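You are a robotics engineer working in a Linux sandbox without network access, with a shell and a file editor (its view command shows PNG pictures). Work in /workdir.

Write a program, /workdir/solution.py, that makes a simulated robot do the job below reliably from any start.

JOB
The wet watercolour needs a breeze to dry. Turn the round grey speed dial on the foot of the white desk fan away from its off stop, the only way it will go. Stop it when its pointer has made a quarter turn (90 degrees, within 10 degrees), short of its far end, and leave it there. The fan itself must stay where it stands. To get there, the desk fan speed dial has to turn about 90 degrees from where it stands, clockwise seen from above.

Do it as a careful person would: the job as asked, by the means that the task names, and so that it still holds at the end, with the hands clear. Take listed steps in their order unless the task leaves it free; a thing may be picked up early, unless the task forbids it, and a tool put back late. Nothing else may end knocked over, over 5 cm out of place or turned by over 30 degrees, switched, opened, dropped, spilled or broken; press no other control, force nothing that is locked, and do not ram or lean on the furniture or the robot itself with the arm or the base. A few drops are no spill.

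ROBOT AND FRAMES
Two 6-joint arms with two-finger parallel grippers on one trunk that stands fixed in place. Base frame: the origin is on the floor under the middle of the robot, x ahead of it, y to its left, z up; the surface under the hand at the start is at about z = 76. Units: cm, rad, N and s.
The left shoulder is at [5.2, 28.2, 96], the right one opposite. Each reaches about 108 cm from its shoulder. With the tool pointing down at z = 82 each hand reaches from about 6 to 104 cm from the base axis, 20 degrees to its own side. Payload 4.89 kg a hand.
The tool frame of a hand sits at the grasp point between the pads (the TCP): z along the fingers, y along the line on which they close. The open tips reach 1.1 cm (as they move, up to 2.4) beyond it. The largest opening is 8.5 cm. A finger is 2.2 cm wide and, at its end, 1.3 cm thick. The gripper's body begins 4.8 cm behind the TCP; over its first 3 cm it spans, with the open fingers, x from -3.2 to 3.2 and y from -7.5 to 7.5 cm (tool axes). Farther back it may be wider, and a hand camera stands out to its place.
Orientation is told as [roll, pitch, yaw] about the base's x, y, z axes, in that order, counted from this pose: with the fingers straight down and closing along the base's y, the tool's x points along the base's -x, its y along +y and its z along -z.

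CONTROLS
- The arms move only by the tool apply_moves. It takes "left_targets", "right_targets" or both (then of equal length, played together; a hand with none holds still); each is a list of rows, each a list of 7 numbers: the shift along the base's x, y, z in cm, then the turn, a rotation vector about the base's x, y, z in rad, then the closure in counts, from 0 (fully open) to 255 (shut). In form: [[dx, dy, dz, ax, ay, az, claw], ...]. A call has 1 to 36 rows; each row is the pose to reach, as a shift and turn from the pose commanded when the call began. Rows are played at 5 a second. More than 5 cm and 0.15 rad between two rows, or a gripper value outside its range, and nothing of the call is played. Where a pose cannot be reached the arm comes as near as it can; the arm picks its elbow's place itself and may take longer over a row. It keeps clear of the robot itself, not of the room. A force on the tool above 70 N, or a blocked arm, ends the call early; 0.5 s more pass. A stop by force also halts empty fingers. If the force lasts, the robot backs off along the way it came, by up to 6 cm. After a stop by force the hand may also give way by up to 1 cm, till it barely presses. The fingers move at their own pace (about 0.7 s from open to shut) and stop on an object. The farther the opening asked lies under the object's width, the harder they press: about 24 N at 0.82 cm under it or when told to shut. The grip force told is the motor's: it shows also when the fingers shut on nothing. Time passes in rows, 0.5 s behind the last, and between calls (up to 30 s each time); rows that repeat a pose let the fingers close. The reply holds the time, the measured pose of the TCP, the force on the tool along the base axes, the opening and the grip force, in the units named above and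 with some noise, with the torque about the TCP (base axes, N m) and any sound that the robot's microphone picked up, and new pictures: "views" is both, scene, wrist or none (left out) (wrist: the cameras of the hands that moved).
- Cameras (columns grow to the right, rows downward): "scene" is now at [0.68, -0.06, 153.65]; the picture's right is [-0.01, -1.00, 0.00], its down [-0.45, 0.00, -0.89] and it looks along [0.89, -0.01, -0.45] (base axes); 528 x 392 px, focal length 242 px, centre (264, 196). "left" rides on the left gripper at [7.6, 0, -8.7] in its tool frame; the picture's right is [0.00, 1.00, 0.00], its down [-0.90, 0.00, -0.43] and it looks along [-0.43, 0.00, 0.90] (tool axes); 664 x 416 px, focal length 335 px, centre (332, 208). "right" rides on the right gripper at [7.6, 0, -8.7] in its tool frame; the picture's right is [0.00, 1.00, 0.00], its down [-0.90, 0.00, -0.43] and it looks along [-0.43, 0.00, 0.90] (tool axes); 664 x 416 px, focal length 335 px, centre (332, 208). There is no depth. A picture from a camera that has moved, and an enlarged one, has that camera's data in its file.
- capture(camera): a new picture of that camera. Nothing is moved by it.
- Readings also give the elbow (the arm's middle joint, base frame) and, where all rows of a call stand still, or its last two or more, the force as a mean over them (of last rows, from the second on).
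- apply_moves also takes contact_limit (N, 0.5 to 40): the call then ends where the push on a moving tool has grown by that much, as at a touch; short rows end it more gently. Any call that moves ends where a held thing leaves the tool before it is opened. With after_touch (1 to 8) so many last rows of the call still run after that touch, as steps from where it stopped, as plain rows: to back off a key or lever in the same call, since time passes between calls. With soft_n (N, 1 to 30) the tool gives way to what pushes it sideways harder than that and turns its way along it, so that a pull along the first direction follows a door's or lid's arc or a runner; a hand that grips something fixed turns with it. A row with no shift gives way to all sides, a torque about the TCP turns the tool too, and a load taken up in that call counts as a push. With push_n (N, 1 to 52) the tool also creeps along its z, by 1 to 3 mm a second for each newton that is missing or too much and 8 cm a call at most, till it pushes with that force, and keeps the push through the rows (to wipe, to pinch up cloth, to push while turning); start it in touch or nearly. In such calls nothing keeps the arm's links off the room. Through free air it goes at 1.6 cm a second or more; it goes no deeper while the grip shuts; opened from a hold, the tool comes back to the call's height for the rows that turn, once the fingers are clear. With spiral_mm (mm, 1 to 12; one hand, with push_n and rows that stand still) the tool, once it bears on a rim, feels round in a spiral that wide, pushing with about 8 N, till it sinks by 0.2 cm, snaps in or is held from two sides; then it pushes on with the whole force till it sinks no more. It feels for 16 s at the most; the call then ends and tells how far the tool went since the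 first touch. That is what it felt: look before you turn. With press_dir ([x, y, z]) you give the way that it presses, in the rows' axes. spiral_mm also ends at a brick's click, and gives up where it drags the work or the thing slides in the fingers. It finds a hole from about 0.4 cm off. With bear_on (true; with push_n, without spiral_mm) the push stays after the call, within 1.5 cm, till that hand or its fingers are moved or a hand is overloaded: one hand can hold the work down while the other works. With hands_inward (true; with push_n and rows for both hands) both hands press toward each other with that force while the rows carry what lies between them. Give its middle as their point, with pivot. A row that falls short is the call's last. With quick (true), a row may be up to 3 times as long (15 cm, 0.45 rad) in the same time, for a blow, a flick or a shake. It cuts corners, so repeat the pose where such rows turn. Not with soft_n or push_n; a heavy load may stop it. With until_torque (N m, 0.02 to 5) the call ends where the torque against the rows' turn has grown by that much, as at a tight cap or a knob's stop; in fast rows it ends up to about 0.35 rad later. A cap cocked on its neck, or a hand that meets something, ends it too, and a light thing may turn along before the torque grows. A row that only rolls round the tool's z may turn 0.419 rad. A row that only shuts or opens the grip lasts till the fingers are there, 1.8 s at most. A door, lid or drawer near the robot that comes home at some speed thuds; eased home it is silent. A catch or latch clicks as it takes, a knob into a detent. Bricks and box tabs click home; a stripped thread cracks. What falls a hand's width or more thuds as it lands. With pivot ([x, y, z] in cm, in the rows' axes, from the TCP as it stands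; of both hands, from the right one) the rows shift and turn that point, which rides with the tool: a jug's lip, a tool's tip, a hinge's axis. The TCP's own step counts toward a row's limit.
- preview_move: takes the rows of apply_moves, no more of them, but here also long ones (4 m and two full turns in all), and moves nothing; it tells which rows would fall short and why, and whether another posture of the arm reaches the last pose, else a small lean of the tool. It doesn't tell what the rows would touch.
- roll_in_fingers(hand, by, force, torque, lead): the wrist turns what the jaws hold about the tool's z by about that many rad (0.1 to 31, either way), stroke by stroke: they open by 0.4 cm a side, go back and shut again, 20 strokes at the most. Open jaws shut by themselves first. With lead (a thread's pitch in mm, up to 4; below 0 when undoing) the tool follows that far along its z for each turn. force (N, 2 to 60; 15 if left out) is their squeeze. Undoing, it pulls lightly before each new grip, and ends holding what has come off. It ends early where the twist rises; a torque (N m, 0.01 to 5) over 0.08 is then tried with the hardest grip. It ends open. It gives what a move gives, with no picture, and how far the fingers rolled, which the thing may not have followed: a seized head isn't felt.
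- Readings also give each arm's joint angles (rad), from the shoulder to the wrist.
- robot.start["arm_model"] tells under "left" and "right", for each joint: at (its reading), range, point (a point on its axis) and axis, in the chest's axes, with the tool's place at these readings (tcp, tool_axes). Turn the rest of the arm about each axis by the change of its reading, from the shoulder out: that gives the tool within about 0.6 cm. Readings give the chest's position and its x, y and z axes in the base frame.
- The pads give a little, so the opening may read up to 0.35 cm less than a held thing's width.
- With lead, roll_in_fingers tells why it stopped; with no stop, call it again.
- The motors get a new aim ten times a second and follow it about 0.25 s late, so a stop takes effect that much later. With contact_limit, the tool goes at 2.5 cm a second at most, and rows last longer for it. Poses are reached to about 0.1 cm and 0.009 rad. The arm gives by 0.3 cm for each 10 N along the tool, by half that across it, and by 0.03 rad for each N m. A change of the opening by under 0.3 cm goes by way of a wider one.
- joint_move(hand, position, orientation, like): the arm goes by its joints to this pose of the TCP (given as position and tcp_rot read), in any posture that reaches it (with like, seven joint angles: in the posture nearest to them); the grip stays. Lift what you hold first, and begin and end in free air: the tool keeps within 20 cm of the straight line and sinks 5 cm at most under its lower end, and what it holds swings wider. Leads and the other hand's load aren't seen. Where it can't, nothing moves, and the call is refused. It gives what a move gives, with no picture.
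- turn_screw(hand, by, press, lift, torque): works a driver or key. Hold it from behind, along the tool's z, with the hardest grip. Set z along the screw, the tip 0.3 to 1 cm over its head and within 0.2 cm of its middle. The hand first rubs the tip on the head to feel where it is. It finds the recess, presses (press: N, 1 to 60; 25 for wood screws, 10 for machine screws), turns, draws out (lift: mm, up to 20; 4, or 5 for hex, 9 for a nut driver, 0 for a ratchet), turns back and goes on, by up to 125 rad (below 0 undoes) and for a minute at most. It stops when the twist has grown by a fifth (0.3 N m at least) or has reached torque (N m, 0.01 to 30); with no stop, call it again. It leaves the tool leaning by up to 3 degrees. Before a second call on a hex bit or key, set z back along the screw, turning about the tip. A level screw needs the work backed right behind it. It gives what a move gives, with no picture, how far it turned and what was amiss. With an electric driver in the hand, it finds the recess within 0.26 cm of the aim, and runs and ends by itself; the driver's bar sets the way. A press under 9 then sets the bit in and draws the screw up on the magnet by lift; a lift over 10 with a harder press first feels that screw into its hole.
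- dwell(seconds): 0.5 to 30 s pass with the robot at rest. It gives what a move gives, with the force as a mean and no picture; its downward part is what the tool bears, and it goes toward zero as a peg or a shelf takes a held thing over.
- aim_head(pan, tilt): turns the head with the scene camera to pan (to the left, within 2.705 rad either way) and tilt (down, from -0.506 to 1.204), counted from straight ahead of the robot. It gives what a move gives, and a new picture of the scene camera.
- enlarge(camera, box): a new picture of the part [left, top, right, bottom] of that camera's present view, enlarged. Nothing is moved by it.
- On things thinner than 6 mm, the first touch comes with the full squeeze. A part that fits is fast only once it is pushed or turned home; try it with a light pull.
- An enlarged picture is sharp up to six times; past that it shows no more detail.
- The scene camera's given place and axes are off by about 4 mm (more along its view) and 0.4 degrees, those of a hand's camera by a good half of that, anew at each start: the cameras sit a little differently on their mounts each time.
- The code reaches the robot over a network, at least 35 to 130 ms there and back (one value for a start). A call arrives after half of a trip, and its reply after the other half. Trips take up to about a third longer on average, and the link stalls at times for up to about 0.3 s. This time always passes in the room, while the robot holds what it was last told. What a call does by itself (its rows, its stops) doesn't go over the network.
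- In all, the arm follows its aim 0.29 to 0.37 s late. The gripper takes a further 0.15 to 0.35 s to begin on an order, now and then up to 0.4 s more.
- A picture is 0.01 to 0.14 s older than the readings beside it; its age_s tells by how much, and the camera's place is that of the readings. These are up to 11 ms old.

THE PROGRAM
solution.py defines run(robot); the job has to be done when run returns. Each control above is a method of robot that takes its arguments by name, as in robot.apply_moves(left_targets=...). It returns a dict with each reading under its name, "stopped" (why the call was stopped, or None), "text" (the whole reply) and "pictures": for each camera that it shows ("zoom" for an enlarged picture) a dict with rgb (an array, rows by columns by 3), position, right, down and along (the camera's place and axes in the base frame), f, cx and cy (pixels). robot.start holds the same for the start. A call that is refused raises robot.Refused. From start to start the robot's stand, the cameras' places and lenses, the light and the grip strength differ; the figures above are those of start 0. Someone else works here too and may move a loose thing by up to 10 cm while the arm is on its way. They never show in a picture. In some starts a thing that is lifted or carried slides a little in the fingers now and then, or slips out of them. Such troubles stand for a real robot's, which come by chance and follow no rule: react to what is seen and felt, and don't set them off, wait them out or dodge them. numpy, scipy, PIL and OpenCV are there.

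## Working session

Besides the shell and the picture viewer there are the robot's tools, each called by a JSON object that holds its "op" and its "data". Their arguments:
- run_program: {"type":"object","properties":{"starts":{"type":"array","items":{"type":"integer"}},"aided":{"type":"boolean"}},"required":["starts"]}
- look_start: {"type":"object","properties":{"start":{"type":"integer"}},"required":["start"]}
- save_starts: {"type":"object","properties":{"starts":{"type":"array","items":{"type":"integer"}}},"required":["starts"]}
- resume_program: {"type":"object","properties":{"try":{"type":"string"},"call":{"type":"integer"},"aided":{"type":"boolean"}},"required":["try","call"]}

Start 0 reads:
t: 0.0
left_position: [64.32, 25.14, 107.52]
left_tcp_rot: [0.0, 0.0, 0.0]
left_ft_force: [0.0, 0.1, -0.1]
left_wrist_torque: [0.01, 0.03, -0.02]
left_gripper_width: 8.53
left_grasp_force: 0.1
left_joint angles: [0.059, 0.248, 0.0, 1.464, 1.712, 1.571, 0.058]
left_elbow: [16.19, 40.67, 137.14]
right_position: [62.32, -21.62, 105.87]
right_tcp_rot: [0.0, 0.0, 0.0]
right_ft_force: [0.1, -0.6, -0.6]
right_wrist_torque: [-0.03, 0.06, -0.02]
right_gripper_width: 8.51
right_grasp_force: 0.1
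right_joint angles: [0.122, 0.234, 0.0, 1.524, 1.758, 1.571, 0.122]
right_elbow: [15.89, -40.07, 137.66]
chest position: [-0.03, -0.01, 96.02]
chest axes: [[1.0, -0.0002, 0.0], [0.0002, 1.0, 0.0], [0.0, 0.0, 1.0]]
head pan, tilt: [-0.007, 0.464]
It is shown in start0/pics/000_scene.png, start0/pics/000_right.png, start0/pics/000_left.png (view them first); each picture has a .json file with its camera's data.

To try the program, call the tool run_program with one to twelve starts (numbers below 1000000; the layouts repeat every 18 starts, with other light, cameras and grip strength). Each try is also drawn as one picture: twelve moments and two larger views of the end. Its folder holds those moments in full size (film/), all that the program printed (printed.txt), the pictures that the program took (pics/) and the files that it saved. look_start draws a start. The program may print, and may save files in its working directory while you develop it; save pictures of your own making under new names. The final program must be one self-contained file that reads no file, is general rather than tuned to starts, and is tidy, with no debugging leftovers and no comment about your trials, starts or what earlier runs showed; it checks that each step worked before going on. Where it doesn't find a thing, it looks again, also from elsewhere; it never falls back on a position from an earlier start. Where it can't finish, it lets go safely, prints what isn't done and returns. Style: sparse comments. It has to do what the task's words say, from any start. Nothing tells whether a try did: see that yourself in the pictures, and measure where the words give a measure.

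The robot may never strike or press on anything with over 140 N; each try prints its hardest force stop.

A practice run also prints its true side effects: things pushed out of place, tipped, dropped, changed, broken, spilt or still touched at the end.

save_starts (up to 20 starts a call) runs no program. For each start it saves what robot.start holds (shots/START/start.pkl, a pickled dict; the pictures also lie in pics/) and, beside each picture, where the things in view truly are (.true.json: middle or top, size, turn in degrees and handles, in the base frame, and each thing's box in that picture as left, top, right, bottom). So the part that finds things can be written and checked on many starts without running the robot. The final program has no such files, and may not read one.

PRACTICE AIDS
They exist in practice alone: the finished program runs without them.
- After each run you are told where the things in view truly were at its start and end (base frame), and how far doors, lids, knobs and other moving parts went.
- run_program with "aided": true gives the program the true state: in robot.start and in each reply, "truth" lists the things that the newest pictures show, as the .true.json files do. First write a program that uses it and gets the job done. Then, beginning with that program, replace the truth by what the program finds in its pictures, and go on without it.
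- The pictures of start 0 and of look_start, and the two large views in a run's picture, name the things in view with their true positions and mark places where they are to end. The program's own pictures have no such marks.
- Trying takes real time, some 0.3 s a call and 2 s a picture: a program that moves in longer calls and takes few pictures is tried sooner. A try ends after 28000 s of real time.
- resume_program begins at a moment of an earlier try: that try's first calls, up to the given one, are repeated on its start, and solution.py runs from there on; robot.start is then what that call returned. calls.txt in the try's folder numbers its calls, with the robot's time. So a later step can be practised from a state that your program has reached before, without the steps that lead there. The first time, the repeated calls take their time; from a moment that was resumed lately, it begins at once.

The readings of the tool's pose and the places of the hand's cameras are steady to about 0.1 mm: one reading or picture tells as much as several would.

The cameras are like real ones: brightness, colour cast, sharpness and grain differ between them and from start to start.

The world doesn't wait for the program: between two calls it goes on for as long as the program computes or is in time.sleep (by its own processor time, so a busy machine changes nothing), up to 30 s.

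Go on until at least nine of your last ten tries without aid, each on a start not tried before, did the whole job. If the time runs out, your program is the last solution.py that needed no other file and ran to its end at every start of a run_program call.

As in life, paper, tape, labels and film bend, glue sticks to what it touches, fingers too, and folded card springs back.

```bash
cd /workdir; ls -laR . | head -50; cat start0/pics/*.json
```

```text
.:
total 16
drwxr-xr-x  4 agent agent 4096 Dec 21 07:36 .
drwxr-xr-x 22 root  root  4096 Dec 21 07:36 ..
drwxr-xr-x  2 agent agent 4096 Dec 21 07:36 pics
drwxr-xr-x  3 agent agent 4096 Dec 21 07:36 start0

./pics:
total 8
drwxr-xr-x 2 agent agent 4096 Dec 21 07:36 .
drwxr-xr-x 4 agent agent 4096 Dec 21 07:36 ..

./start0:
total 12
drwxr-xr-x 3 agent agent 4096 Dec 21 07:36 .
drwxr-xr-x 4 agent agent 4096 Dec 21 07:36 ..
drwxr-xr-x 2 agent agent 4096 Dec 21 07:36 pics

./start0/pics:
total 1056
drwxr-xr-x 2 agent agent   4096 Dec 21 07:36 .
drwxr-xr-x 3 agent agent   4096 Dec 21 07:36 ..
-rw-r--r-- 1 agent agent    195 Jan  1  1970 000_left.json
-rw-r--r-- 1 agent agent 377375 Jan  1  1970 000_left.png
-rw-r--r-- 1 agent agent    195 Jan  1  1970 000_right.json
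-rw-r--r-- 1 agent agent 383480 Jan  1  1970 000_right.png
-rw-r--r-- 1 agent agent    193 Jan  1  1970 000_scene.json
-rw-r--r-- 1 agent agent 294867 Jan  1  1970 000_scene.png
{"position": [56.68, 25.02, 116.24], "right": [-0.0012, 1.0, -0.0009], "down": [0.9025, 0.0015, 0.4307], "along": [0.4307, -0.0002, -0.9025], "f": 334.8, "cx": 332.0, "cy": 208.0, "age_s": 0.026}{"position": [54.84, -21.61, 114.5], "right": [-0.0011, 1.0, -0.0009], "down": [0.9024, 0.0014, 0.4309], "along": [0.4309, -0.0003, -0.9024], "f": 334.8, "cx": 332.0, "cy": 208.0, "age_s": 0.037}{"position": [0.68, -0.06, 153.65], "right": [-0.0068, -1.0, 0.0], "down": [-0.4484, 0.0031, -0.8938], "along": [0.8938, -0.0061, -0.4484], "f": 242.0, "cx": 264.0, "cy": 196.0, "age_s": 0.029}
```

View /workdir/start0/pics/000_scene.png

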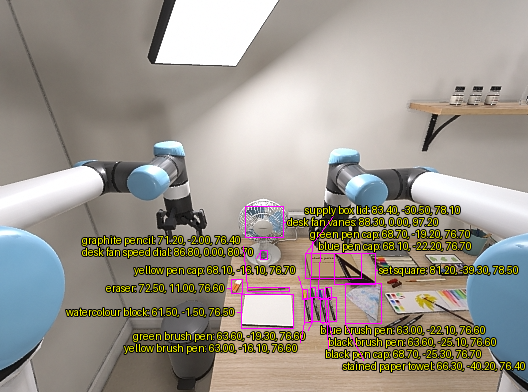

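View /workdir/start0/pics/000_right.png

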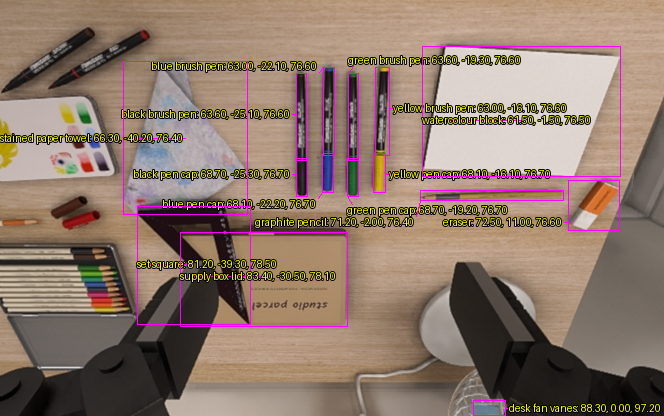

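View /workdir/start0/pics/000_left.png

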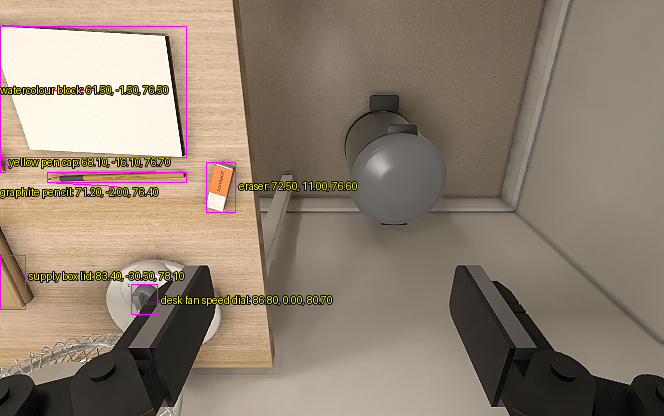

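{"op": "save_starts", "data": {"starts": [0,1,2,3,4,5,6,7,8,9,10,11,12,13,14,15,16,17]}}

```text
shots/0: start.pkl, pics/000_scene.true.json, pics/000_right.true.json, pics/000_left.true.json
shots/1: start.pkl, pics/000_scene.true.json, pics/000_right.true.json, pics/000_left.true.json
shots/2: start.pkl, pics/000_scene.true.json, pics/000_right.true.json, pics/000_left.true.json
shots/3: start.pkl, pics/000_scene.true.json, pics/000_right.true.json, pics/000_left.true.json
shots/4: start.pkl, pics/000_scene.true.json, pics/000_right.true.json, pics/000_left.true.json
shots/5: start.pkl, pics/000_scene.true.json, pics/000_right.true.json, pics/000_left.true.json
shots/6: start.pkl, pics/000_scene.true.json, pics/000_right.true.json, pics/000_left.true.json
shots/7: start.pkl, pics/000_scene.true.json, pics/000_right.true.json, pics/000_left.true.json
shots/8: start.pkl, pics/000_scene.true.json, pics/000_right.true.json, pics/000_left.true.json
shots/9: start.pkl, pics/000_scene.true.json, pics/000_right.true.json, pics/000_left.true.json
shots/10: start.pkl, pics/000_scene.true.json, pics/000_right.true.json, pics/000_left.true.json
shots/11: start.pkl, pics/000_scene.true.json, pics/000_right.true.json, pics/000_left.true.json
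shots/12: start.pkl, pics/000_scene.true.json, pics/000_right.true.json, pics/000_left.true.json
shots/13: start.pkl, pics/000_scene.true.json, pics/000_right.true.json, pics/000_left.true.json
shots/14: start.pkl, pics/000_scene.true.json, pics/000_right.true.json, pics/000_left.true.json
shots/15: start.pkl, pics/000_scene.true.json, pics/000_right.true.json, pics/000_left.true.json
shots/16: start.pkl, pics/000_scene.true.json, pics/000_right.true.json, pics/000_left.true.json
shots/17: start.pkl, pics/000_scene.true.json, pics/000_right.true.json, pics/000_left.true.json
```

{"op": "look_start", "data": {"start": 1}}

```text
t: 0.0
left_position: [56.62, 34.21, 108.22]
left_tcp_rot: [0.0, 0.0, 0.0]
left_ft_force: [-0.4, 0.4, -0.6]
left_wrist_torque: [0.03, 0.02, 0.0]
left_gripper_width: 8.52
left_grasp_force: 0.1
left_joint angles: [-0.113, 0.016, 0.0, 1.71, 1.726, 1.571, -0.113]
left_elbow: [6.89, 41.3, 138.37]
right_position: [50.9, -23.46, 116.46]
right_tcp_rot: [0.0, 0.0, 0.0]
right_ft_force: [-0.9, -1.4, -0.5]
right_wrist_torque: [-0.01, 0.0, -0.03]
right_gripper_width: 8.5
right_grasp_force: 0.0
right_joint angles: [0.112, -0.058, 0.0, 1.571, 1.513, 1.571, 0.112]
right_elbow: [3.56, -41.44, 138.47]
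chest position: [0.0, 0.02, 96.0]
chest axes: [[1.0, -0.0002, 0.0], [0.0002, 1.0, 0.0], [0.0, 0.0, 1.0]]
head pan, tilt: [0.337, 0.653]
pictures: runs/002_start1/pics/000_scene.png, runs/002_start1/pics/000_right.png, runs/002_start1/pics/000_left.png
```

```bash
cd /workdir; cat shots/0/pics/000_scene.true.json; echo; python3 -c "
import pickle,json
d=pickle.load(open('shots/0/start.pkl','rb'))
for k,v in d.items():
    if k=='pictures':
        for c,p in v.items(): print(c,{a:(b.shape if hasattr(b,'shape') else b) for a,b in p.items()})
    else: print(k,':',v)
"
python3 - <<'E'
import json,pickle
for s in range(18):
    d=pickle.load(open(f'/workdir/shots/{s}/start.pkl','rb'))
    t=json.load(open(f'/workdir/shots/{s}/pics/000_scene.true.json'))
    print(s,d['left_position'],d['right_position'],d.get('head pan, tilt'))
    T=t if isinstance(t,list) else t.get('things',t)
    for x in (T if isinstance(T,list) else T.items()):
        if 'fan' in str(x): print('   ',x)
E
```

```text
{"time_s": 0.0, "things": [{"name": "desk fan speed dial", "centre": [86.8, 0.0, 80.7], "handles": [[86.8, 0.0, 80.6]], "moves": "turns", "axis": [0.0, 0.0, -1.0], "pivot": [86.8, 0.0, 79.6], "now": 0.0, "shut_open": [0.0, 120.0], "box": [260, 250, 267, 259]}, {"name": "blue brush pen", "centre": [63.0, -22.1, 76.6], "size": [1.1, 1.1, 13.1], "yaw": -94.0, "tilt": 89, "foot_top_z": [75.8, 77.3], "box": [320, 298, 328, 322]}, {"name": "green brush pen", "centre": [63.6, -19.3, 76.6], "size": [1.1, 1.1, 13.1], "yaw": -91.0, "tilt": 89, "foot_top_z": [75.8, 77.3], "box": [312, 297, 320, 321]}, {"name": "black brush pen", "centre": [63.6, -25.1, 76.6], "size": [1.1, 1.1, 13.1], "yaw": -94.0, "tilt": 89, "foot_top_z": [75.8, 77.3], "box": [328, 297, 336, 321]}, {"name": "blue pen cap", "centre":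 [68.1, -22.2, 76.7], "size": [1.5, 1.3, 4.6], "yaw": -94.0, "tilt": 89, "foot_top_z": [75.8, 77.6], "box": [318, 289, 323, 299]}, {"name": "yellow brush pen", "centre": [63.0, -16.1, 76.6], "size": [1.1, 1.1, 13.1], "yaw": -92.0, "tilt": 89, "foot_top_z": [75.8, 77.3], "box": [304, 298, 311, 322]}, {"name": "green pen cap", "centre": [68.7, -19.2, 76.7], "size": [1.5, 1.3, 4.6], "yaw": -91.0, "tilt": 89, "foot_top_z": [75.8, 77.6], "box": [310, 287, 315, 297]}, {"name": "black pen cap", "centre": [68.7, -25.3, 76.7], "size": [1.5, 1.3, 4.6], "yaw": -94.0, "tilt": 89, "foot_top_z": [75.8, 77.6], "box": [325, 287, 331, 299]}, {"name": "yellow pen cap", "centre": [68.1, -16.1, 76.7], "size": [1.5, 1.3, 4.6], "yaw": -92.0, "tilt": 89, "foot_top_z": [75.8, 77.6], "box": [302, 289, 307, 299]}, {"name": "desk fan vanes", "centre": [88.3, 0.0, 97.2], "moves": "turns", "axis": [1.0, 0.0, 0.0], "pivot": [91.0, 0.0, 97.2], "now": 0.0, "shut_open": [0.0, 180.0], "box": [245, 206, 283, 237]}, {"name": "eraser", "centre": [72.5, 11.0, 76.6], "size": [6.2, 2.2, 1.2], "yaw": -20.0, "tilt": 0, "foot_top_z": [76.0, 77.2], "box": [231, 279, 242, 293]}, {"name": "stained paper towel", "centre": [66.3, -40.2, 76.4], "corners": [[76.2, -44.2, 76.3], [68.1, -31.9, 76.4], [55.9, -37.1, 76.3], [71.1, -47.3, 76.5]], "top_z": 77.5, "box": [345, 283, 381, 323]}, {"name": "watercolour block", "centre": [61.5, -1.5, 76.5], "size": [18.0, 13.0, 1.0], "yaw": -93.0, "tilt": 0, "foot_top_z": [76.0, 77.0], "box": [241, 294, 293, 328]}, {"name": "set square", "centre": [81.2, -39.3, 78.5], "size": [10.8, 18.6, 0.2], "yaw": -87.0, "tilt": 0, "foot_top_z": [78.3, 78.6], "box": [334, 253, 375, 284]}, {"name": "supply box lid", "centre": [83.4, -30.5, 78.1], "handles": [[75.7, -30.5, 78.0]], "moves": "turns",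 "axis": [0.0, 1.0, 0.0], "pivot": [90.9, -30.5, 77.7], "now": -0.0, "shut_open": [0.0, 125.0], "box": [305, 253, 361, 278]}, {"name": "graphite pencil", "centre": [71.2, -2.0, 76.4], "size": [0.8, 0.8, 17.5], "yaw": -178.0, "tilt": 90, "foot_top_z": [75.9, 76.8], "box": [247, 287, 289, 291]}]}
stopped : None
text : t: 0.0
left_position: [64.32, 25.14, 107.52]
left_tcp_rot: [0.0, 0.0, 0.0]
left_ft_force: [0.0, 0.1, -0.1]
left_wrist_torque: [0.01, 0.03, -0.02]
left_gripper_width: 8.53
left_grasp_force: 0.1
left_joint angles: [0.059, 0.248, 0.0, 1.464, 1.712, 1.571, 0.058]
left_elbow: [16.19, 40.67, 137.14]
right_position: [62.32, -21.62, 105.87]
right_tcp_rot: [0.0, 0.0, 0.0]
right_ft_force: [0.1, -0.6, -0.6]
right_wrist_torque: [-0.03, 0.06, -0.02]
right_gripper_width: 8.51
right_grasp_force: 0.1
right_joint angles: [0.122, 0.234, 0.0, 1.524, 1.758, 1.571, 0.122]
right_elbow: [15.89, -40.07, 137.66]
chest position: [-0.03, -0.01, 96.02]
chest axes: [[1.0, -0.0002, 0.0], [0.0002, 1.0, 0.0], [0.0, 0.0, 1.0]]
head pan, tilt: [-0.007, 0.464]
t : 0.0
left_position : [64.32, 25.14, 107.52]
left_tcp_rot : [0.0, 0.0, 0.0]
left_ft_force : [0.0, 0.1, -0.1]
left_wrist_torque : [0.01, 0.03, -0.02]
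left_gripper_width : 8.53
left_grasp_force : 0.1
left_joint angles : [0.059, 0.248, 0.0, 1.464, 1.712, 1.571, 0.058]
left_elbow : [16.19, 40.67, 137.14]
right_position : [62.32, -21.62, 105.87]
right_tcp_rot : [0.0, 0.0, 0.0]
right_ft_force : [0.1, -0.6, -0.6]
right_wrist_torque : [-0.03, 0.06, -0.02]
right_gripper_width : 8.51
right_grasp_force : 0.1
right_joint angles : [0.122, 0.234, 0.0, 1.524, 1.758, 1.571, 0.122]
right_elbow : [15.89, -40.07, 137.66]
chest position : [-0.03, -0.01, 96.02]
chest axes : [[1.0, -0.0002, 0.0], [0.0002, 1.0, 0.0], [0.0, 0.0, 1.0]]
head pan, tilt : [-0.007, 0.464]
scene {'position': (3,), 'right': (3,), 'down': (3,), 'along': (3,), 'f': 242.0, 'cx': 264.0, 'cy': 196.0, 'age_s': 0.029, 'rgb': (392, 528, 3)}
right {'position': (3,), 'right': (3,), 'down': (3,), 'along': (3,), 'f': 334.8, 'cx': 332.0, 'cy': 208.0, 'age_s': 0.037, 'rgb': (416, 664, 3)}
left {'position': (3,), 'right': (3,), 'down': (3,), 'along': (3,), 'f': 334.8, 'cx': 332.0, 'cy': 208.0, 'age_s': 0.026, 'rgb': (416, 664, 3)}
arm_model : {'left': {'at': [0.05864, 0.24714, 0.0, 1.46416, 1.71147, 1.5708, 0.05847], 'range': [[-2.96706, 2.96706], [-1.65806, 1.95477], [0.0, 0.0], [0.03491, 2.86234], [-1.15192, 4.76475], [-2.96706, 2.96706], [-3.05433, 3.05433]], 'point': [[6.0, 42.0, 0.0], [5.19, 28.22, 0.0], [5.19, 28.22, 0.0], [16.34, 40.69, 41.21], [55.09, 38.41, 35.72], [54.34, 25.74, 35.72], [64.33, 25.15, 25.72]], 'axis': [[0.0, 0.0, -1.0], [0.0587, 0.9983, 0.0], [0.0, 0.0, 0.0], [0.0587, 0.9983, 0.0], [-0.0587, -0.9983, 0.0], [0.9983, -0.0587, 0.0], [0.0, 0.0, 1.0]], 'slides': [False, False, False, False, False, False, False], 'tcp': [64.33, 25.15, 11.51], 'tool_axes': [[-1.0, 0.0002, 0.0], [0.0002, 1.0, 0.0], [0.0, 0.0, -1.0]]}, 'right': {'at': [0.122, 0.2344, 0.0, 1.52297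, 1.7572, 1.5708, 0.12217], 'range': [[-2.96706, 2.96706], [-1.65806, 1.95477], [0.0, 0.0], [0.03491, 2.86234], [-1.15192, 4.76475], [-2.96706, 2.96706], [-3.05433, 3.05433]], 'point': [[6.0, -42.0, 0.0], [4.32, -28.3, 0.0], [4.32, -28.3, 0.0], [15.71, -40.1, 41.34], [53.95, -35.42, 34.07], [52.4, -22.81, 34.07], [62.33, -21.59, 24.07]], 'axis': [[0.0, 0.0, 1.0], [-0.1217, 0.9926, 0.0], [0.0, 0.0, 0.0], [-0.1217, 0.9926, 0.0], [0.1217, -0.9926, 0.0], [-0.9926, -0.1217, 0.0], [0.0, -0.0001, -1.0]], 'slides': [False, False, False, False, False, False, False], 'tcp': [62.32, -21.6, 9.86], 'tool_axes': [[-1.0, 0.0002, 0.0], [0.0002, 1.0, -0.0001], [0.0, -0.0001, -1.0]]}}
0 [64.32, 25.14, 107.52] [62.32, -21.62, 105.87] [-0.007, 0.464]
    {'name': 'desk fan speed dial', 'centre': [86.8, 0.0, 80.7], 'handles': [[86.8, 0.0, 80.6]], 'moves': 'turns', 'axis': [0.0, 0.0, -1.0], 'pivot': [86.8, 0.0, 79.6], 'now': 0.0, 'shut_open': [0.0, 120.0], 'box': [260, 250, 267, 259]}
    {'name': 'desk fan vanes', 'centre': [88.3, 0.0, 97.2], 'moves': 'turns', 'axis': [1.0, 0.0, 0.0], 'pivot': [91.0, 0.0, 97.2], 'now': 0.0, 'shut_open': [0.0, 180.0], 'box': [245, 206, 283, 237]}
1 [56.62, 34.21, 108.22] [50.9, -23.46, 116.46] [0.337, 0.653]
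    {'name': 'desk fan speed dial', 'centre': [91.8, 5.0, 80.7], 'handles': [[91.8, 5.0, 80.6]], 'moves': 'turns', 'axis': [0.0, 0.0, -1.0], 'pivot': [91.8, 5.0, 79.6], 'now': 0.0, 'shut_open': [0.0, 120.0], 'box': [326, 200, 334, 209]}
2 [56.71, 21.57, 113.51] [61.85, -23.16, 108.37] [0.143, 0.476]
    {'name': 'desk fan speed dial', 'centre': [91.8, 0.0, 80.7], 'handles': [[91.8, 0.0, 80.6]], 'moves': 'turns', 'axis': [0.0, 0.0, -1.0], 'pivot': [91.8, 0.0, 79.6], 'now': 0.0, 'shut_open': [0.0, 120.0], 'box': [294, 246, 302, 256]}
    {'name': 'desk fan vanes', 'centre': [93.3, 0.0, 97.2], 'moves': 'turns', 'axis': [1.0, 0.0, 0.0], 'pivot': [96.0, 0.0, 97.2], 'now': 0.0, 'shut_open': [0.0, 180.0], 'box': [282, 200, 322, 233]}
3 [58.27, 23.56, 109.96] [53.36, -17.19, 114.42] [0.297, 0.682]
    {'name': 'desk fan speed dial', 'centre': [86.8, 0.0, 80.7], 'handles': [[86.8, 0.0, 80.6]], 'moves': 'turns', 'axis': [0.0, 0.0, -1.0], 'pivot': [86.8, 0.0, 79.6], 'now': 0.0, 'shut_open': [0.0, 120.0], 'box': [313, 196, 319, 204]}
    {'name': 'desk fan vanes', 'centre': [88.3, 0.0, 97.2], 'moves': 'turns', 'axis': [1.0, 0.0, 0.0], 'pivot': [91.0, 0.0, 97.2], 'now': 0.0, 'shut_open': [0.0, 180.0], 'box': [305, 157, 341, 185]}
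4 [57.9, 31.76, 111.55] [53.35, -17.11, 111.92] [-0.246, 0.648]
    {'name': 'desk fan speed dial', 'centre': [91.8, 5.0, 80.7], 'handles': [[91.8, 5.0, 80.6]], 'moves': 'turns', 'axis': [0.0, 0.0, -1.0], 'pivot': [91.8, 5.0, 79.6], 'now': 0.0, 'shut_open': [0.0, 120.0], 'box': [203, 200, 210, 208]}
5 [51.25, 22.7, 109.45] [55.7, -30.38, 106.88] [-0.094, 0.494]
    {'name': 'desk fan speed dial', 'centre': [91.8, 0.0, 80.7], 'handles': [[91.8, 0.0, 80.6]], 'moves': 'turns', 'axis': [0.0, 0.0, -1.0], 'pivot': [91.8, 0.0, 79.6], 'now': 0.0, 'shut_open': [0.0, 120.0], 'box': [240, 238, 247, 247]}
6 [52.05, 20.8, 110.95] [49.56, -26.15, 109.57] [0.377, 0.597]
    {'name': 'desk fan speed dial', 'centre': [86.8, 0.0, 80.7], 'handles': [[86.8, 0.0, 80.6]], 'moves': 'turns', 'axis': [0.0, 0.0, -1.0], 'pivot': [86.8, 0.0, 79.6], 'now': 0.0, 'shut_open': [0.0, 120.0], 'box': [339, 224, 347, 233]}
    {'name': 'desk fan vanes', 'centre': [88.3, 0.0, 97.2], 'moves': 'turns', 'axis': [1.0, 0.0, 0.0], 'pivot': [91.0, 0.0, 97.2], 'now': 0.0, 'shut_open': [0.0, 180.0], 'box': [331, 179, 374, 212]}
7 [49.04, 27.15, 109.74] [51.31, -22.59, 115.62] [0.244, 0.618]
    {'name': 'desk fan speed dial', 'centre': [91.8, 5.0, 80.7], 'handles': [[91.8, 5.0, 80.6]], 'moves': 'turns', 'axis': [0.0, 0.0, -1.0], 'pivot': [91.8, 5.0, 79.6], 'now': 0.0, 'shut_open': [0.0, 120.0], 'box': [307, 206, 315, 215]}
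8 [49.37, 26.53, 110.6] [59.66, -25.5, 112.14] [-0.159, 0.827]
    {'name': 'desk fan speed dial', 'centre': [91.8, 0.0, 80.7], 'handles': [[91.8, 0.0, 80.6]], 'moves': 'turns', 'axis': [0.0, 0.0, -1.0], 'pivot': [91.8, 0.0, 79.6], 'now': 0.0, 'shut_open': [0.0, 120.0]}
    {'name': 'desk fan vanes', 'centre': [93.3, 0.0, 97.2], 'moves': 'turns', 'axis': [1.0, 0.0, 0.0], 'pivot': [96.0, 0.0, 97.2], 'now': 0.0, 'shut_open': [0.0, 180.0], 'box': [212, 116, 246, 145]}
9 [51.82, 21.41, 110.22] [53.95, -15.25, 105.63] [-0.305, 0.543]
    {'name': 'desk fan speed dial', 'centre': [91.8, 5.0, 80.7], 'handles': [[91.8, 5.0, 80.6]], 'moves': 'turns', 'axis': [0.0, 0.0, -1.0], 'pivot': [91.8, 5.0, 79.6], 'now': 0.0, 'shut_open': [0.0, 120.0], 'box': [186, 229, 193, 237]}
10 [60.42, 25.61, 109.03] [49.43, -26.43, 107.05] [-0.307, 0.644]
    {'name': 'desk fan speed dial', 'centre': [91.8, 0.0, 80.7], 'handles': [[91.8, 0.0, 80.6]], 'moves': 'turns', 'axis': [0.0, 0.0, -1.0], 'pivot': [91.8, 0.0, 79.6], 'now': 0.0, 'shut_open': [0.0, 120.0], 'box': [186, 201, 195, 211]}
    {'name': 'desk fan vanes', 'centre': [93.3, 0.0, 97.2], 'moves': 'turns', 'axis': [1.0, 0.0, 0.0], 'pivot': [96.0, 0.0, 97.2], 'now': 0.0, 'shut_open': [0.0, 180.0], 'box': [160, 152, 206, 189]}
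11 [51.85, 21.37, 107.67] [53.19, -17.61, 111.73] [0.141, 0.764]
    {'name': 'desk fan speed dial', 'centre': [91.8, 5.0, 80.7], 'handles': [[91.8, 5.0, 80.6]], 'moves': 'turns', 'axis': [0.0, 0.0, -1.0], 'pivot': [91.8, 5.0, 79.6], 'now': 0.0, 'shut_open': [0.0, 120.0]}
12 [63.07, 26.18, 107.9] [61.27, -21.42, 112.35] [-0.328, 0.665]
    {'name': 'desk fan speed dial', 'centre': [91.8, 0.0, 80.7], 'handles': [[91.8, 0.0, 80.6]], 'moves': 'turns', 'axis': [0.0, 0.0, -1.0], 'pivot': [91.8, 0.0, 79.6], 'now': 0.0, 'shut_open': [0.0, 120.0], 'box': [183, 198, 191, 208]}
    {'name': 'desk fan vanes', 'centre': [93.3, 0.0, 97.2], 'moves': 'turns', 'axis': [1.0, 0.0, 0.0], 'pivot': [96.0, 0.0, 97.2], 'now': 0.0, 'shut_open': [0.0, 180.0], 'box': [155, 149, 202, 186]}
13 [57.22, 26.75, 113.86] [54.98, -22.65, 113.71] [-0.012, 0.735]
    {'name': 'desk fan speed dial', 'centre': [91.8, 5.0, 80.7], 'handles': [[91.8, 5.0, 80.6]], 'moves': 'turns', 'axis': [0.0, 0.0, -1.0], 'pivot': [91.8, 5.0, 79.6], 'now': 0.0, 'shut_open': [0.0, 120.0], 'box': [249, 172, 255, 180]}
14 [53.04, 18.17, 111.25] [53.27, -17.41, 115.37] [0.353, 0.674]
    {'name': 'desk fan speed dial', 'centre': [91.8, 0.0, 80.7], 'handles': [[91.8, 0.0, 80.6]], 'moves': 'turns', 'axis': [0.0, 0.0, -1.0], 'pivot': [91.8, 0.0, 79.6], 'now': 0.0, 'shut_open': [0.0, 120.0], 'box': [326, 195, 332, 202]}
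15 [52.5, 19.7, 114.49] [52.94, -18.42, 105.99] [0.117, 0.705]
    {'name': 'desk fan speed dial', 'centre': [91.8, 0.0, 80.7], 'handles': [[91.8, 0.0, 80.6]], 'moves': 'turns', 'axis': [0.0, 0.0, -1.0], 'pivot': [91.8, 0.0, 79.6], 'now': 0.0, 'shut_open': [0.0, 120.0], 'box': [283, 182, 289, 190]}
16 [53.1, 17.96, 116.16] [52.17, -20.46, 107.04] [-0.059, 0.653]
    {'name': 'desk fan speed dial', 'centre': [91.8, 0.0, 80.7], 'handles': [[91.8, 0.0, 80.6]], 'moves': 'turns', 'axis': [0.0, 0.0, -1.0], 'pivot': [91.8, 0.0, 79.6], 'now': 0.0, 'shut_open': [0.0, 120.0], 'box': [250, 193, 257, 201]}
17 [50.71, 23.9, 112.5] [62.05, -23.04, 110.47] [-0.066, 0.712]
    {'name': 'desk fan speed dial', 'centre': [91.8, 0.0, 80.7], 'handles': [[91.8, 0.0, 80.6]], 'moves': 'turns', 'axis': [0.0, 0.0, -1.0], 'pivot': [91.8, 0.0, 79.6], 'now': 0.0, 'shut_open': [0.0, 120.0], 'box': [248, 176, 255, 184]}
    {'name': 'desk fan vanes', 'centre': [93.3, 0.0, 97.2], 'moves': 'turns', 'axis': [1.0, 0.0, 0.0], 'pivot': [96.0, 0.0, 97.2], 'now': 0.0, 'shut_open': [0.0, 180.0], 'box': [232, 133, 269, 164]}
```

View /workdir/runs/002_start1/pics/000_scene.png

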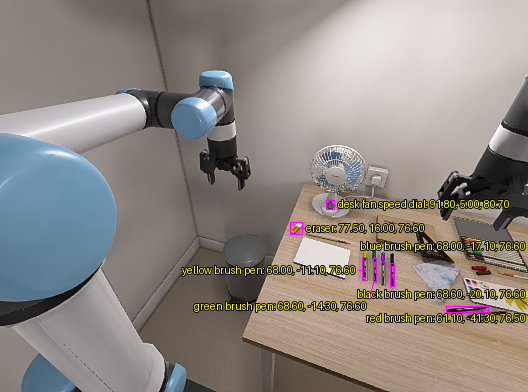

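```bash
cd /workdir; mkdir -p dev; python3 - <<'E'
import pickle,numpy as np,cv2
from PIL import Image
ims=[]
for s in range(18):
    d=pickle.load(open(f'shots/{s}/start.pkl','rb'))
    ims.append(d['pictures']['scene']['rgb'])
    print(s,[(c,p['rgb'].shape,p['f']) for c,p in d['pictures'].items()], d['pictures']['scene']['position'])
ims=[cv2.resize(i,(528,392)) for i in ims]
Image.fromarray(np.vstack([np.hstack(ims[i*3:i*3+3]) for i in range(3)])).save('dev/a.png')
Image.fromarray(np.vstack([np.hstack(ims[9+i*3:9+i*3+3]) for i in range(3)])).save('dev/b.png')
E
```

```text
0 [('scene', (392, 528, 3), 242.0), ('right', (416, 664, 3), 334.8), ('left', (416, 664, 3), 334.8)] [ 6.8000e-01 -6.0000e-02  1.5365e+02]
1 [('scene', (392, 528, 3), 263.8), ('right', (416, 664, 3), 334.8), ('left', (416, 664, 3), 334.8)] [ -0.32   2.9  151.95]
2 [('scene', (392, 528, 3), 263.2), ('right', (416, 664, 3), 334.8), ('left', (416, 664, 3), 334.8)] [  0.56   1.33 153.54]
3 [('scene', (392, 528, 3), 205.5), ('right', (416, 664, 3), 334.8), ('left', (416, 664, 3), 334.8)] [ -0.32   2.52 151.68]
4 [('scene', (392, 528, 3), 222.7), ('right', (416, 664, 3), 334.8), ('left', (416, 664, 3), 334.8)] [-8.0000e-02 -2.1300e+00  1.5199e+02]
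5 [('scene', (392, 528, 3), 261.2), ('right', (416, 664, 3), 334.8), ('left', (416, 664, 3), 334.8)] [  0.57  -0.87 153.36]
6 [('scene', (392, 528, 3), 235.8), ('right', (416, 664, 3), 334.8), ('left', (416, 664, 3), 334.8)] [ -0.28   3.3  152.45]
7 [('scene', (392, 528, 3), 273.6), ('right', (416, 664, 3), 334.8), ('left', (416, 664, 3), 334.8)] [2.0000e-02 2.1600e+00 1.5225e+02]
8 [('scene', (392, 528, 3), 202.3), ('right', (416, 664, 3), 334.8), ('left', (416, 664, 3), 334.8)] [ -0.69  -1.27 150.48]
9 [('scene', (392, 528, 3), 238.3), ('right', (416, 664, 3), 334.8), ('left', (416, 664, 3), 334.8)] [ 8.0000e-02 -2.7400e+00  1.5293e+02]
10 [('scene', (392, 528, 3), 273.2), ('right', (416, 664, 3), 334.8), ('left', (416, 664, 3), 334.8)] [ -0.22  -2.66 152.03]
11 [('scene', (392, 528, 3), 205.2), ('right', (416, 664, 3), 334.8), ('left', (416, 664, 3), 334.8)] [ -0.36   1.17 150.99]
12 [('scene', (392, 528, 3), 272.1), ('right', (416, 664, 3), 334.8), ('left', (416, 664, 3), 334.8)] [ -0.34  -2.81 151.85]
13 [('scene', (392, 528, 3), 237.9), ('right', (416, 664, 3), 334.8), ('left', (416, 664, 3), 334.8)] [-1.5000e-01 -1.0000e-01  1.5123e+02]
14 [('scene', (392, 528, 3), 205.1), ('right', (416, 664, 3), 334.8), ('left', (416, 664, 3), 334.8)] [ -0.45   3.   151.75]
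15 [('scene', (392, 528, 3), 220.7), ('right', (416, 664, 3), 334.8), ('left', (416, 664, 3), 334.8)] [-9.0000e-02  1.0100e+00  1.5149e+02]
16 [('scene', (392, 528, 3), 231.1), ('right', (416, 664, 3), 334.8), ('left', (416, 664, 3), 334.8)] [  0.16  -0.51 151.94]
17 [('scene', (392, 528, 3), 237.3), ('right', (416, 664, 3), 334.8), ('left', (416, 664, 3), 334.8)] [-9.0000e-02 -5.7000e-01  1.5142e+02]
```

View /workdir/dev/a.png

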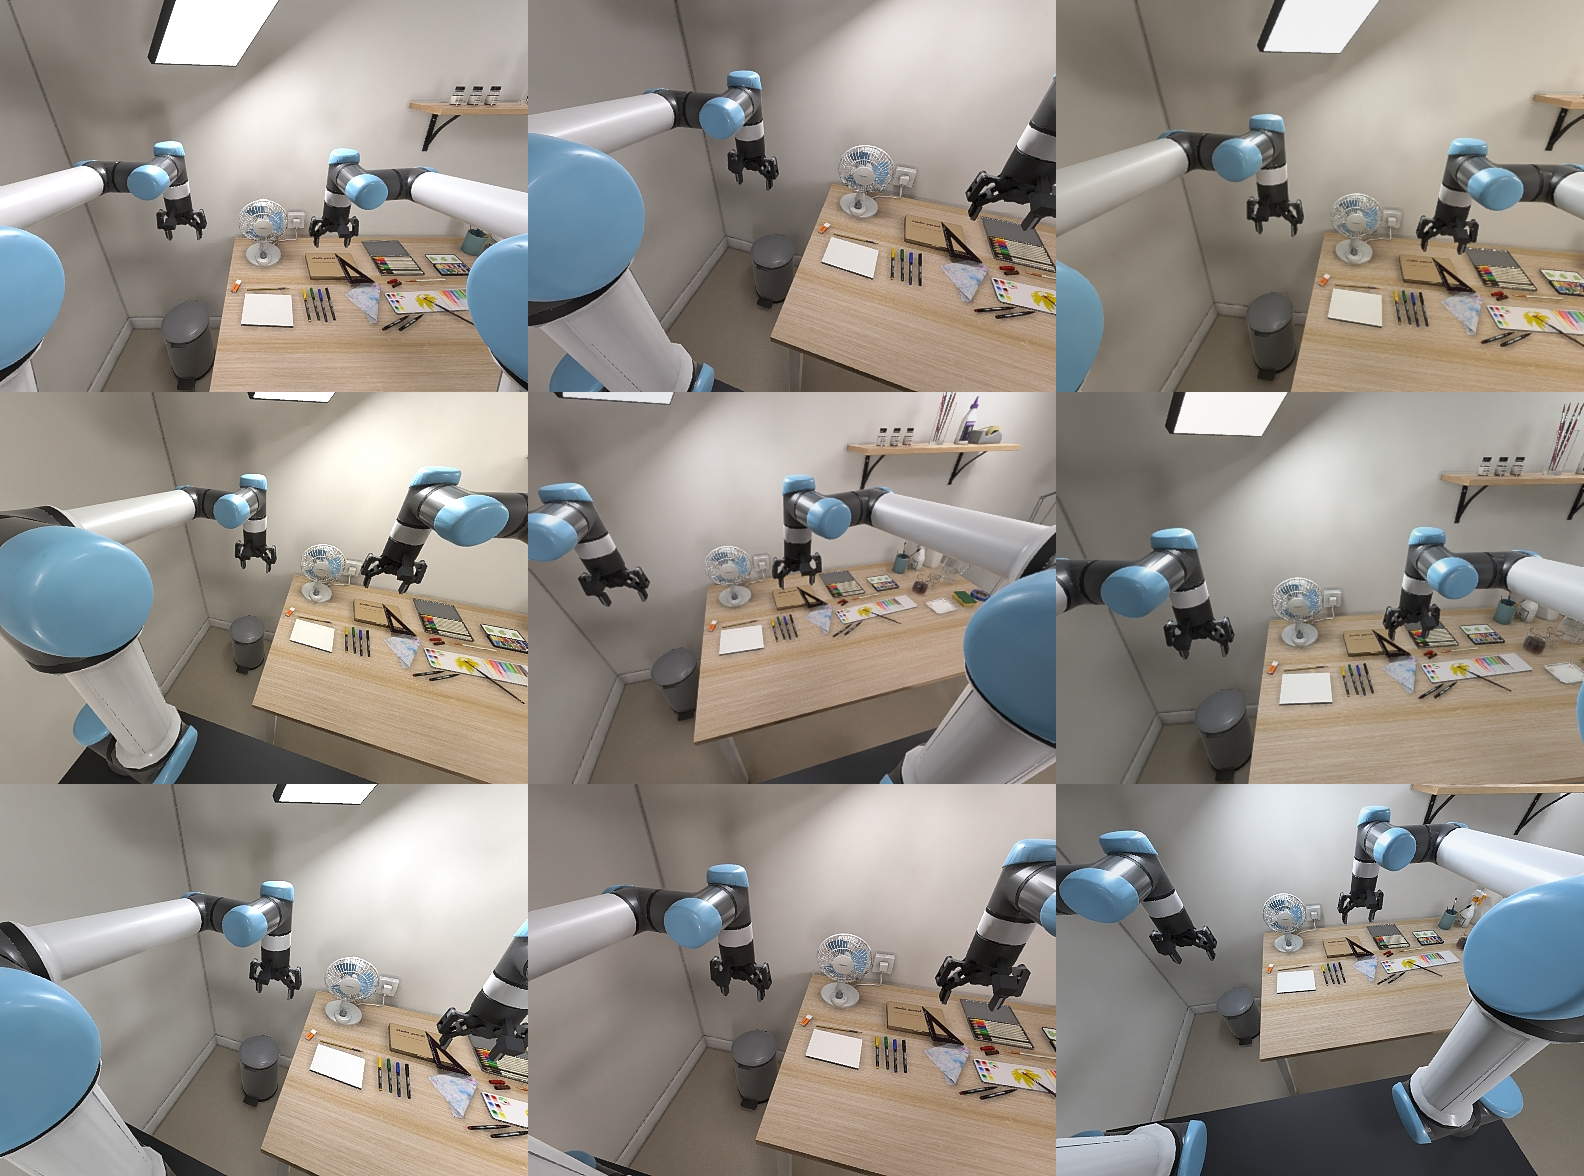

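```bash
cd /workdir; cat > solution.py <<'E'
import numpy as np, pickle
from scipy.spatial.transform import Rotation as R
R0=np.diag([-1.,1,-1])
def rot(r,h): return R.from_euler('xyz',r[h+'_tcp_rot']).as_matrix()@R0
def tool(az,el,roll=0):
    # el: pitch below horizontal
    return (R.from_euler('z',az)*R.from_euler('y',-(np.pi/2-el))).as_matrix()@R0@R.from_euler('z',roll).as_matrix()
def go(robot,r,h,p,M,claw=0,views='none'):
    p0=np.array(r[h+'_position']);M0=rot(r,h)
    d=np.array(p)-p0;w=R.from_matrix(M@M0.T).as_rotvec()
    n=int(max(np.linalg.norm(d)/3.5,np.linalg.norm(w)/.12))+1
    rows=[[*(d*i/n),*(w*i/n),claw] for i in range(1,n+1)]
    rows.append(rows[-1])
    print(robot.preview_move(**{h+'_targets':rows})['text'])
    r=robot.apply_moves(**{h+'_targets':rows},views=views)
    print(r['text'])
    return r
def run(robot):
    r=robot.start
    print(r['truth'])
    T=r['truth']
    d=np.array([86.8,0,80.7])
    r=robot.aim_head(pan=0,tilt=0.65)
    print(r['text'])
    p=r['pictures']['scene']
    v=d+[0,0,10]-p['position'];u=p['cx']+p['f']*v@p['right']/(v@p['along']);w=p['cy']+p['f']*v@p['down']/(v@p['along'])
    z=robot.enlarge(camera='scene',box=[int(u-50),int(w-45),int(u+50),int(w+45)])
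    print(z['text'],{k:(v.shape if k=='rgb' else v) for k,v in z['pictures']['zoom'].items()})
    h='left'
    r=go(robot,r,h,[60,15,100],tool(0,0.6))
    r=go(robot,r,h,[68,0,92],tool(0,0.6),views='both')
    r=go(robot,r,h,[72,0,88],tool(0,0.5),views='both')
    r=go(robot,r,h,[72,14,88],tool(-0.7,0.5),views='both')
    r=go(robot,r,h,[84,22,88],tool(-1.4,0.3),views='both')
E
```

```text
(no output)
```

{"op": "run_program", "data": {"starts": [0], "aided": true}}

```text
start 0: the program ran to its end; ended at 12 s after 12 calls; force stops 0; side effects: none; picture: runs/003_start0/film.png
truly, at the start (base frame, cm): desk fan speed dial middle [86.8, 0.0, 80.7], turned to 0.0 degrees (shut 0.0, open 120.0); blue brush pen middle [63.0, -22.1, 76.6], turned -94.0 degrees; green brush pen middle [63.6, -19.3, 76.6], turned -91.0 degrees; black brush pen middle [63.6, -25.1, 76.6], turned -94.0 degrees; blue pen cap middle [68.1, -22.2, 76.7], turned -94.0 degrees; yellow brush pen middle [63.0, -16.1, 76.6], turned -92.0 degrees; green pen cap middle [68.7, -19.2, 76.7], turned -91.0 degrees; black pen cap middle [68.7, -25.3, 76.7], turned -94.0 degrees; yellow pen cap middle [68.1, -16.1, 76.7], turned -92.0 degrees; desk fan vanes middle [88.3, 0.0, 97.2], turned to 0.0 degrees (shut 0.0, open 180.0); eraser middle [72.5, 11.0, 76.6], turned -20.0 degrees; stained paper towel middle [66.3, -40.2, 76.4]; watercolour block middle [61.5, -1.5, 76.5], turned -93.0 degrees; set square middle [81.2, -39.3, 78.5], turned -87.0 degrees; supply box lid middle [83.4, -30.5, 78.1], turned to -0.0 degrees (shut 0.0, open 125.0); graphite pencil middle [71.2, -2.0, 76.4], turned -178.0 degrees
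truly, at the end (base frame, cm): desk fan speed dial middle [86.8, 0.0, 80.7], turned to 0.0 degrees (shut 0.0, open 120.0); eraser middle [72.5, 11.0, 76.6], turned -20.0 degrees; desk fan middle [93.4, 0.0, 91.9], turned -90.0 degrees; desk fan vanes middle [88.3, 0.0, 97.2], turned to 0.0 degrees (shut 0.0, open 180.0); graphite pencil middle [71.2, -2.0, 76.4], turned -178.0 degrees; blue brush pen middle [63.0, -22.1, 76.6], turned -94.0 degrees; green brush pen middle [63.6, -19.3, 76.6], turned -91.0 degrees; black brush pen middle [63.6, -25.1, 76.6], turned -94.0 degrees; blue pen cap middle [68.1, -22.2, 76.7], turned -94.0 degrees; yellow brush pen middle [63.0, -16.1, 76.6], turned -92.0 degrees; green pen cap middle [68.7, -19.2, 76.7], turned -91.0 degrees; black pen cap middle [68.7, -25.3, 76.7], turned -94.0 degrees; yellow pen cap middle [68.1, -16.1, 76.7], turned -92.0 degrees; watercolour block middle [61.5, -1.5, 76.5], turned -93.0 degrees; stained paper towel middle [66.3, -40.2, 76.4]; set square middle [81.2, -39.3, 78.5], turned -87.0 degrees
truly, parts that move: desk fan speed dial turns from 0 (shut) to 120 (open) degrees: 0 at the start, 0 to 0 on the way, 0 at the end; desk fan vanes turns from 0 (shut) to 180 (open) degrees: 0 at the start, 0 to 0 on the way, 0 at the end; supply box lid turns from 0 (shut) to 125 (open) degrees: -0 at the start, -0 to -0 on the way, -0 at the end
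, tilt: [0.002, 0.649]
every row is in reach
t: 7.5
left_position: [72.03, -0.02, 88.09]
left_tcp_rot: [0.003, -1.07, -0.007]
left_ft_force: [-0.5, 0.0, 0.2]
left_wrist_torque: [0.0, 0.03, -0.01]
left_gripper_width: 8.53
left_grasp_force: 0.0
left_joint angles: [0.532, 0.864, 0.0, 1.676, 3.545, 2.028, 0.272]
left_elbow: [33.58, 24.98, 123.38]
right_position: [62.31, -21.63, 105.87]
right_tcp_rot: [0.0, 0.0, 0.0]
right_ft_force: [-0.1, -0.1, 0.6]
right_wrist_torque: [0.04, -0.02, -0.02]
right_gripper_width: 8.51
right_grasp_force: 0.1
right_joint angles: [0.122, 0.234, 0.0, 1.524, 1.758, 1.571, 0.122]
right_elbow: [15.89, -40.07, 137.66]
left joints allow a turn about the tool's z of: [3.316, -2.793]
chest position: [-0.03, -0.01, 96.02]
chest axes: [[1.0, 0.0, 0.0001], [0.0, 1.0, 0.0], [-0.0001, 0.0, 1.0]]
head pan, tilt: [0.002, 0.649]
every row is in reach
t: 9.7
left_position: [71.94, 13.98, 88.04]
left_tcp_rot: [-0.002, -1.068, -0.698]
left_ft_force: [-0.1, 0.3, 0.5]
left_wrist_torque: [0.01, 0.03, 0.01]
left_gripper_width: 8.53
left_grasp_force: 0.1
left_joint angles: [0.019, 0.737, 0.0, 1.993, 3.686, 0.988, -0.372]
left_elbow: [34.63, 40.79, 127.39]
right_position: [62.32, -21.59, 105.87]
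right_tcp_rot: [0.0, 0.0, 0.0]
right_ft_force: [0.4, 0.1, 0.2]
right_wrist_torque: [0.0, -0.02, -0.02]
right_gripper_width: 8.51
right_grasp_force: 0.1
right_joint angles: [0.122, 0.234, 0.0, 1.524, 1.758, 1.571, 0.122]
right_elbow: [15.89, -40.07, 137.66]
left joints allow a turn about the tool's z of: [2.618, -3.316]
chest position: [-0.03, -0.01, 96.02]
chest axes: [[1.0, 0.0001, 0.0001], [-0.0001, 1.0, 0.0], [-0.0001, 0.0, 1.0]]
head pan, tilt: [0.002, 0.649]
every row is in reach
t: 12.0
left_position: [84.01, 21.96, 87.95]
left_tcp_rot: [0.005, -1.276, -1.403]
left_ft_force: [0.7, 0.0, 0.0]
left_wrist_torque: [-0.03, 0.01, -0.02]
left_gripper_width: 8.53
left_grasp_force: 0.1
left_joint angles: [-0.22, 0.906, 0.0, 1.384, 2.136, 0.298, -1.731]
left_elbow: [38.82, 48.87, 122.02]
right_position: [62.33, -21.57, 105.87]
right_tcp_rot: [0.0, 0.0, 0.0]
right_ft_force: [0.3, -0.5, -0.1]
right_wrist_torque: [0.01, 0.0, 0.0]
right_gripper_width: 8.51
right_grasp_force: 0.1
right_joint angles: [0.122, 0.234, 0.0, 1.522, 1.758, 1.571, 0.122]
right_elbow: [15.89, -40.07, 137.66]
left joints allow a turn about the tool's z of: [1.222, -4.712]
chest position: [-0.03, -0.0, 96.02]
chest axes: [[1.0, 0.0, 0.0], [0.0, 1.0, 0.0], [0.0, 0.0, 1.0]]
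head pan, tilt: [0.002, 0.649]
```

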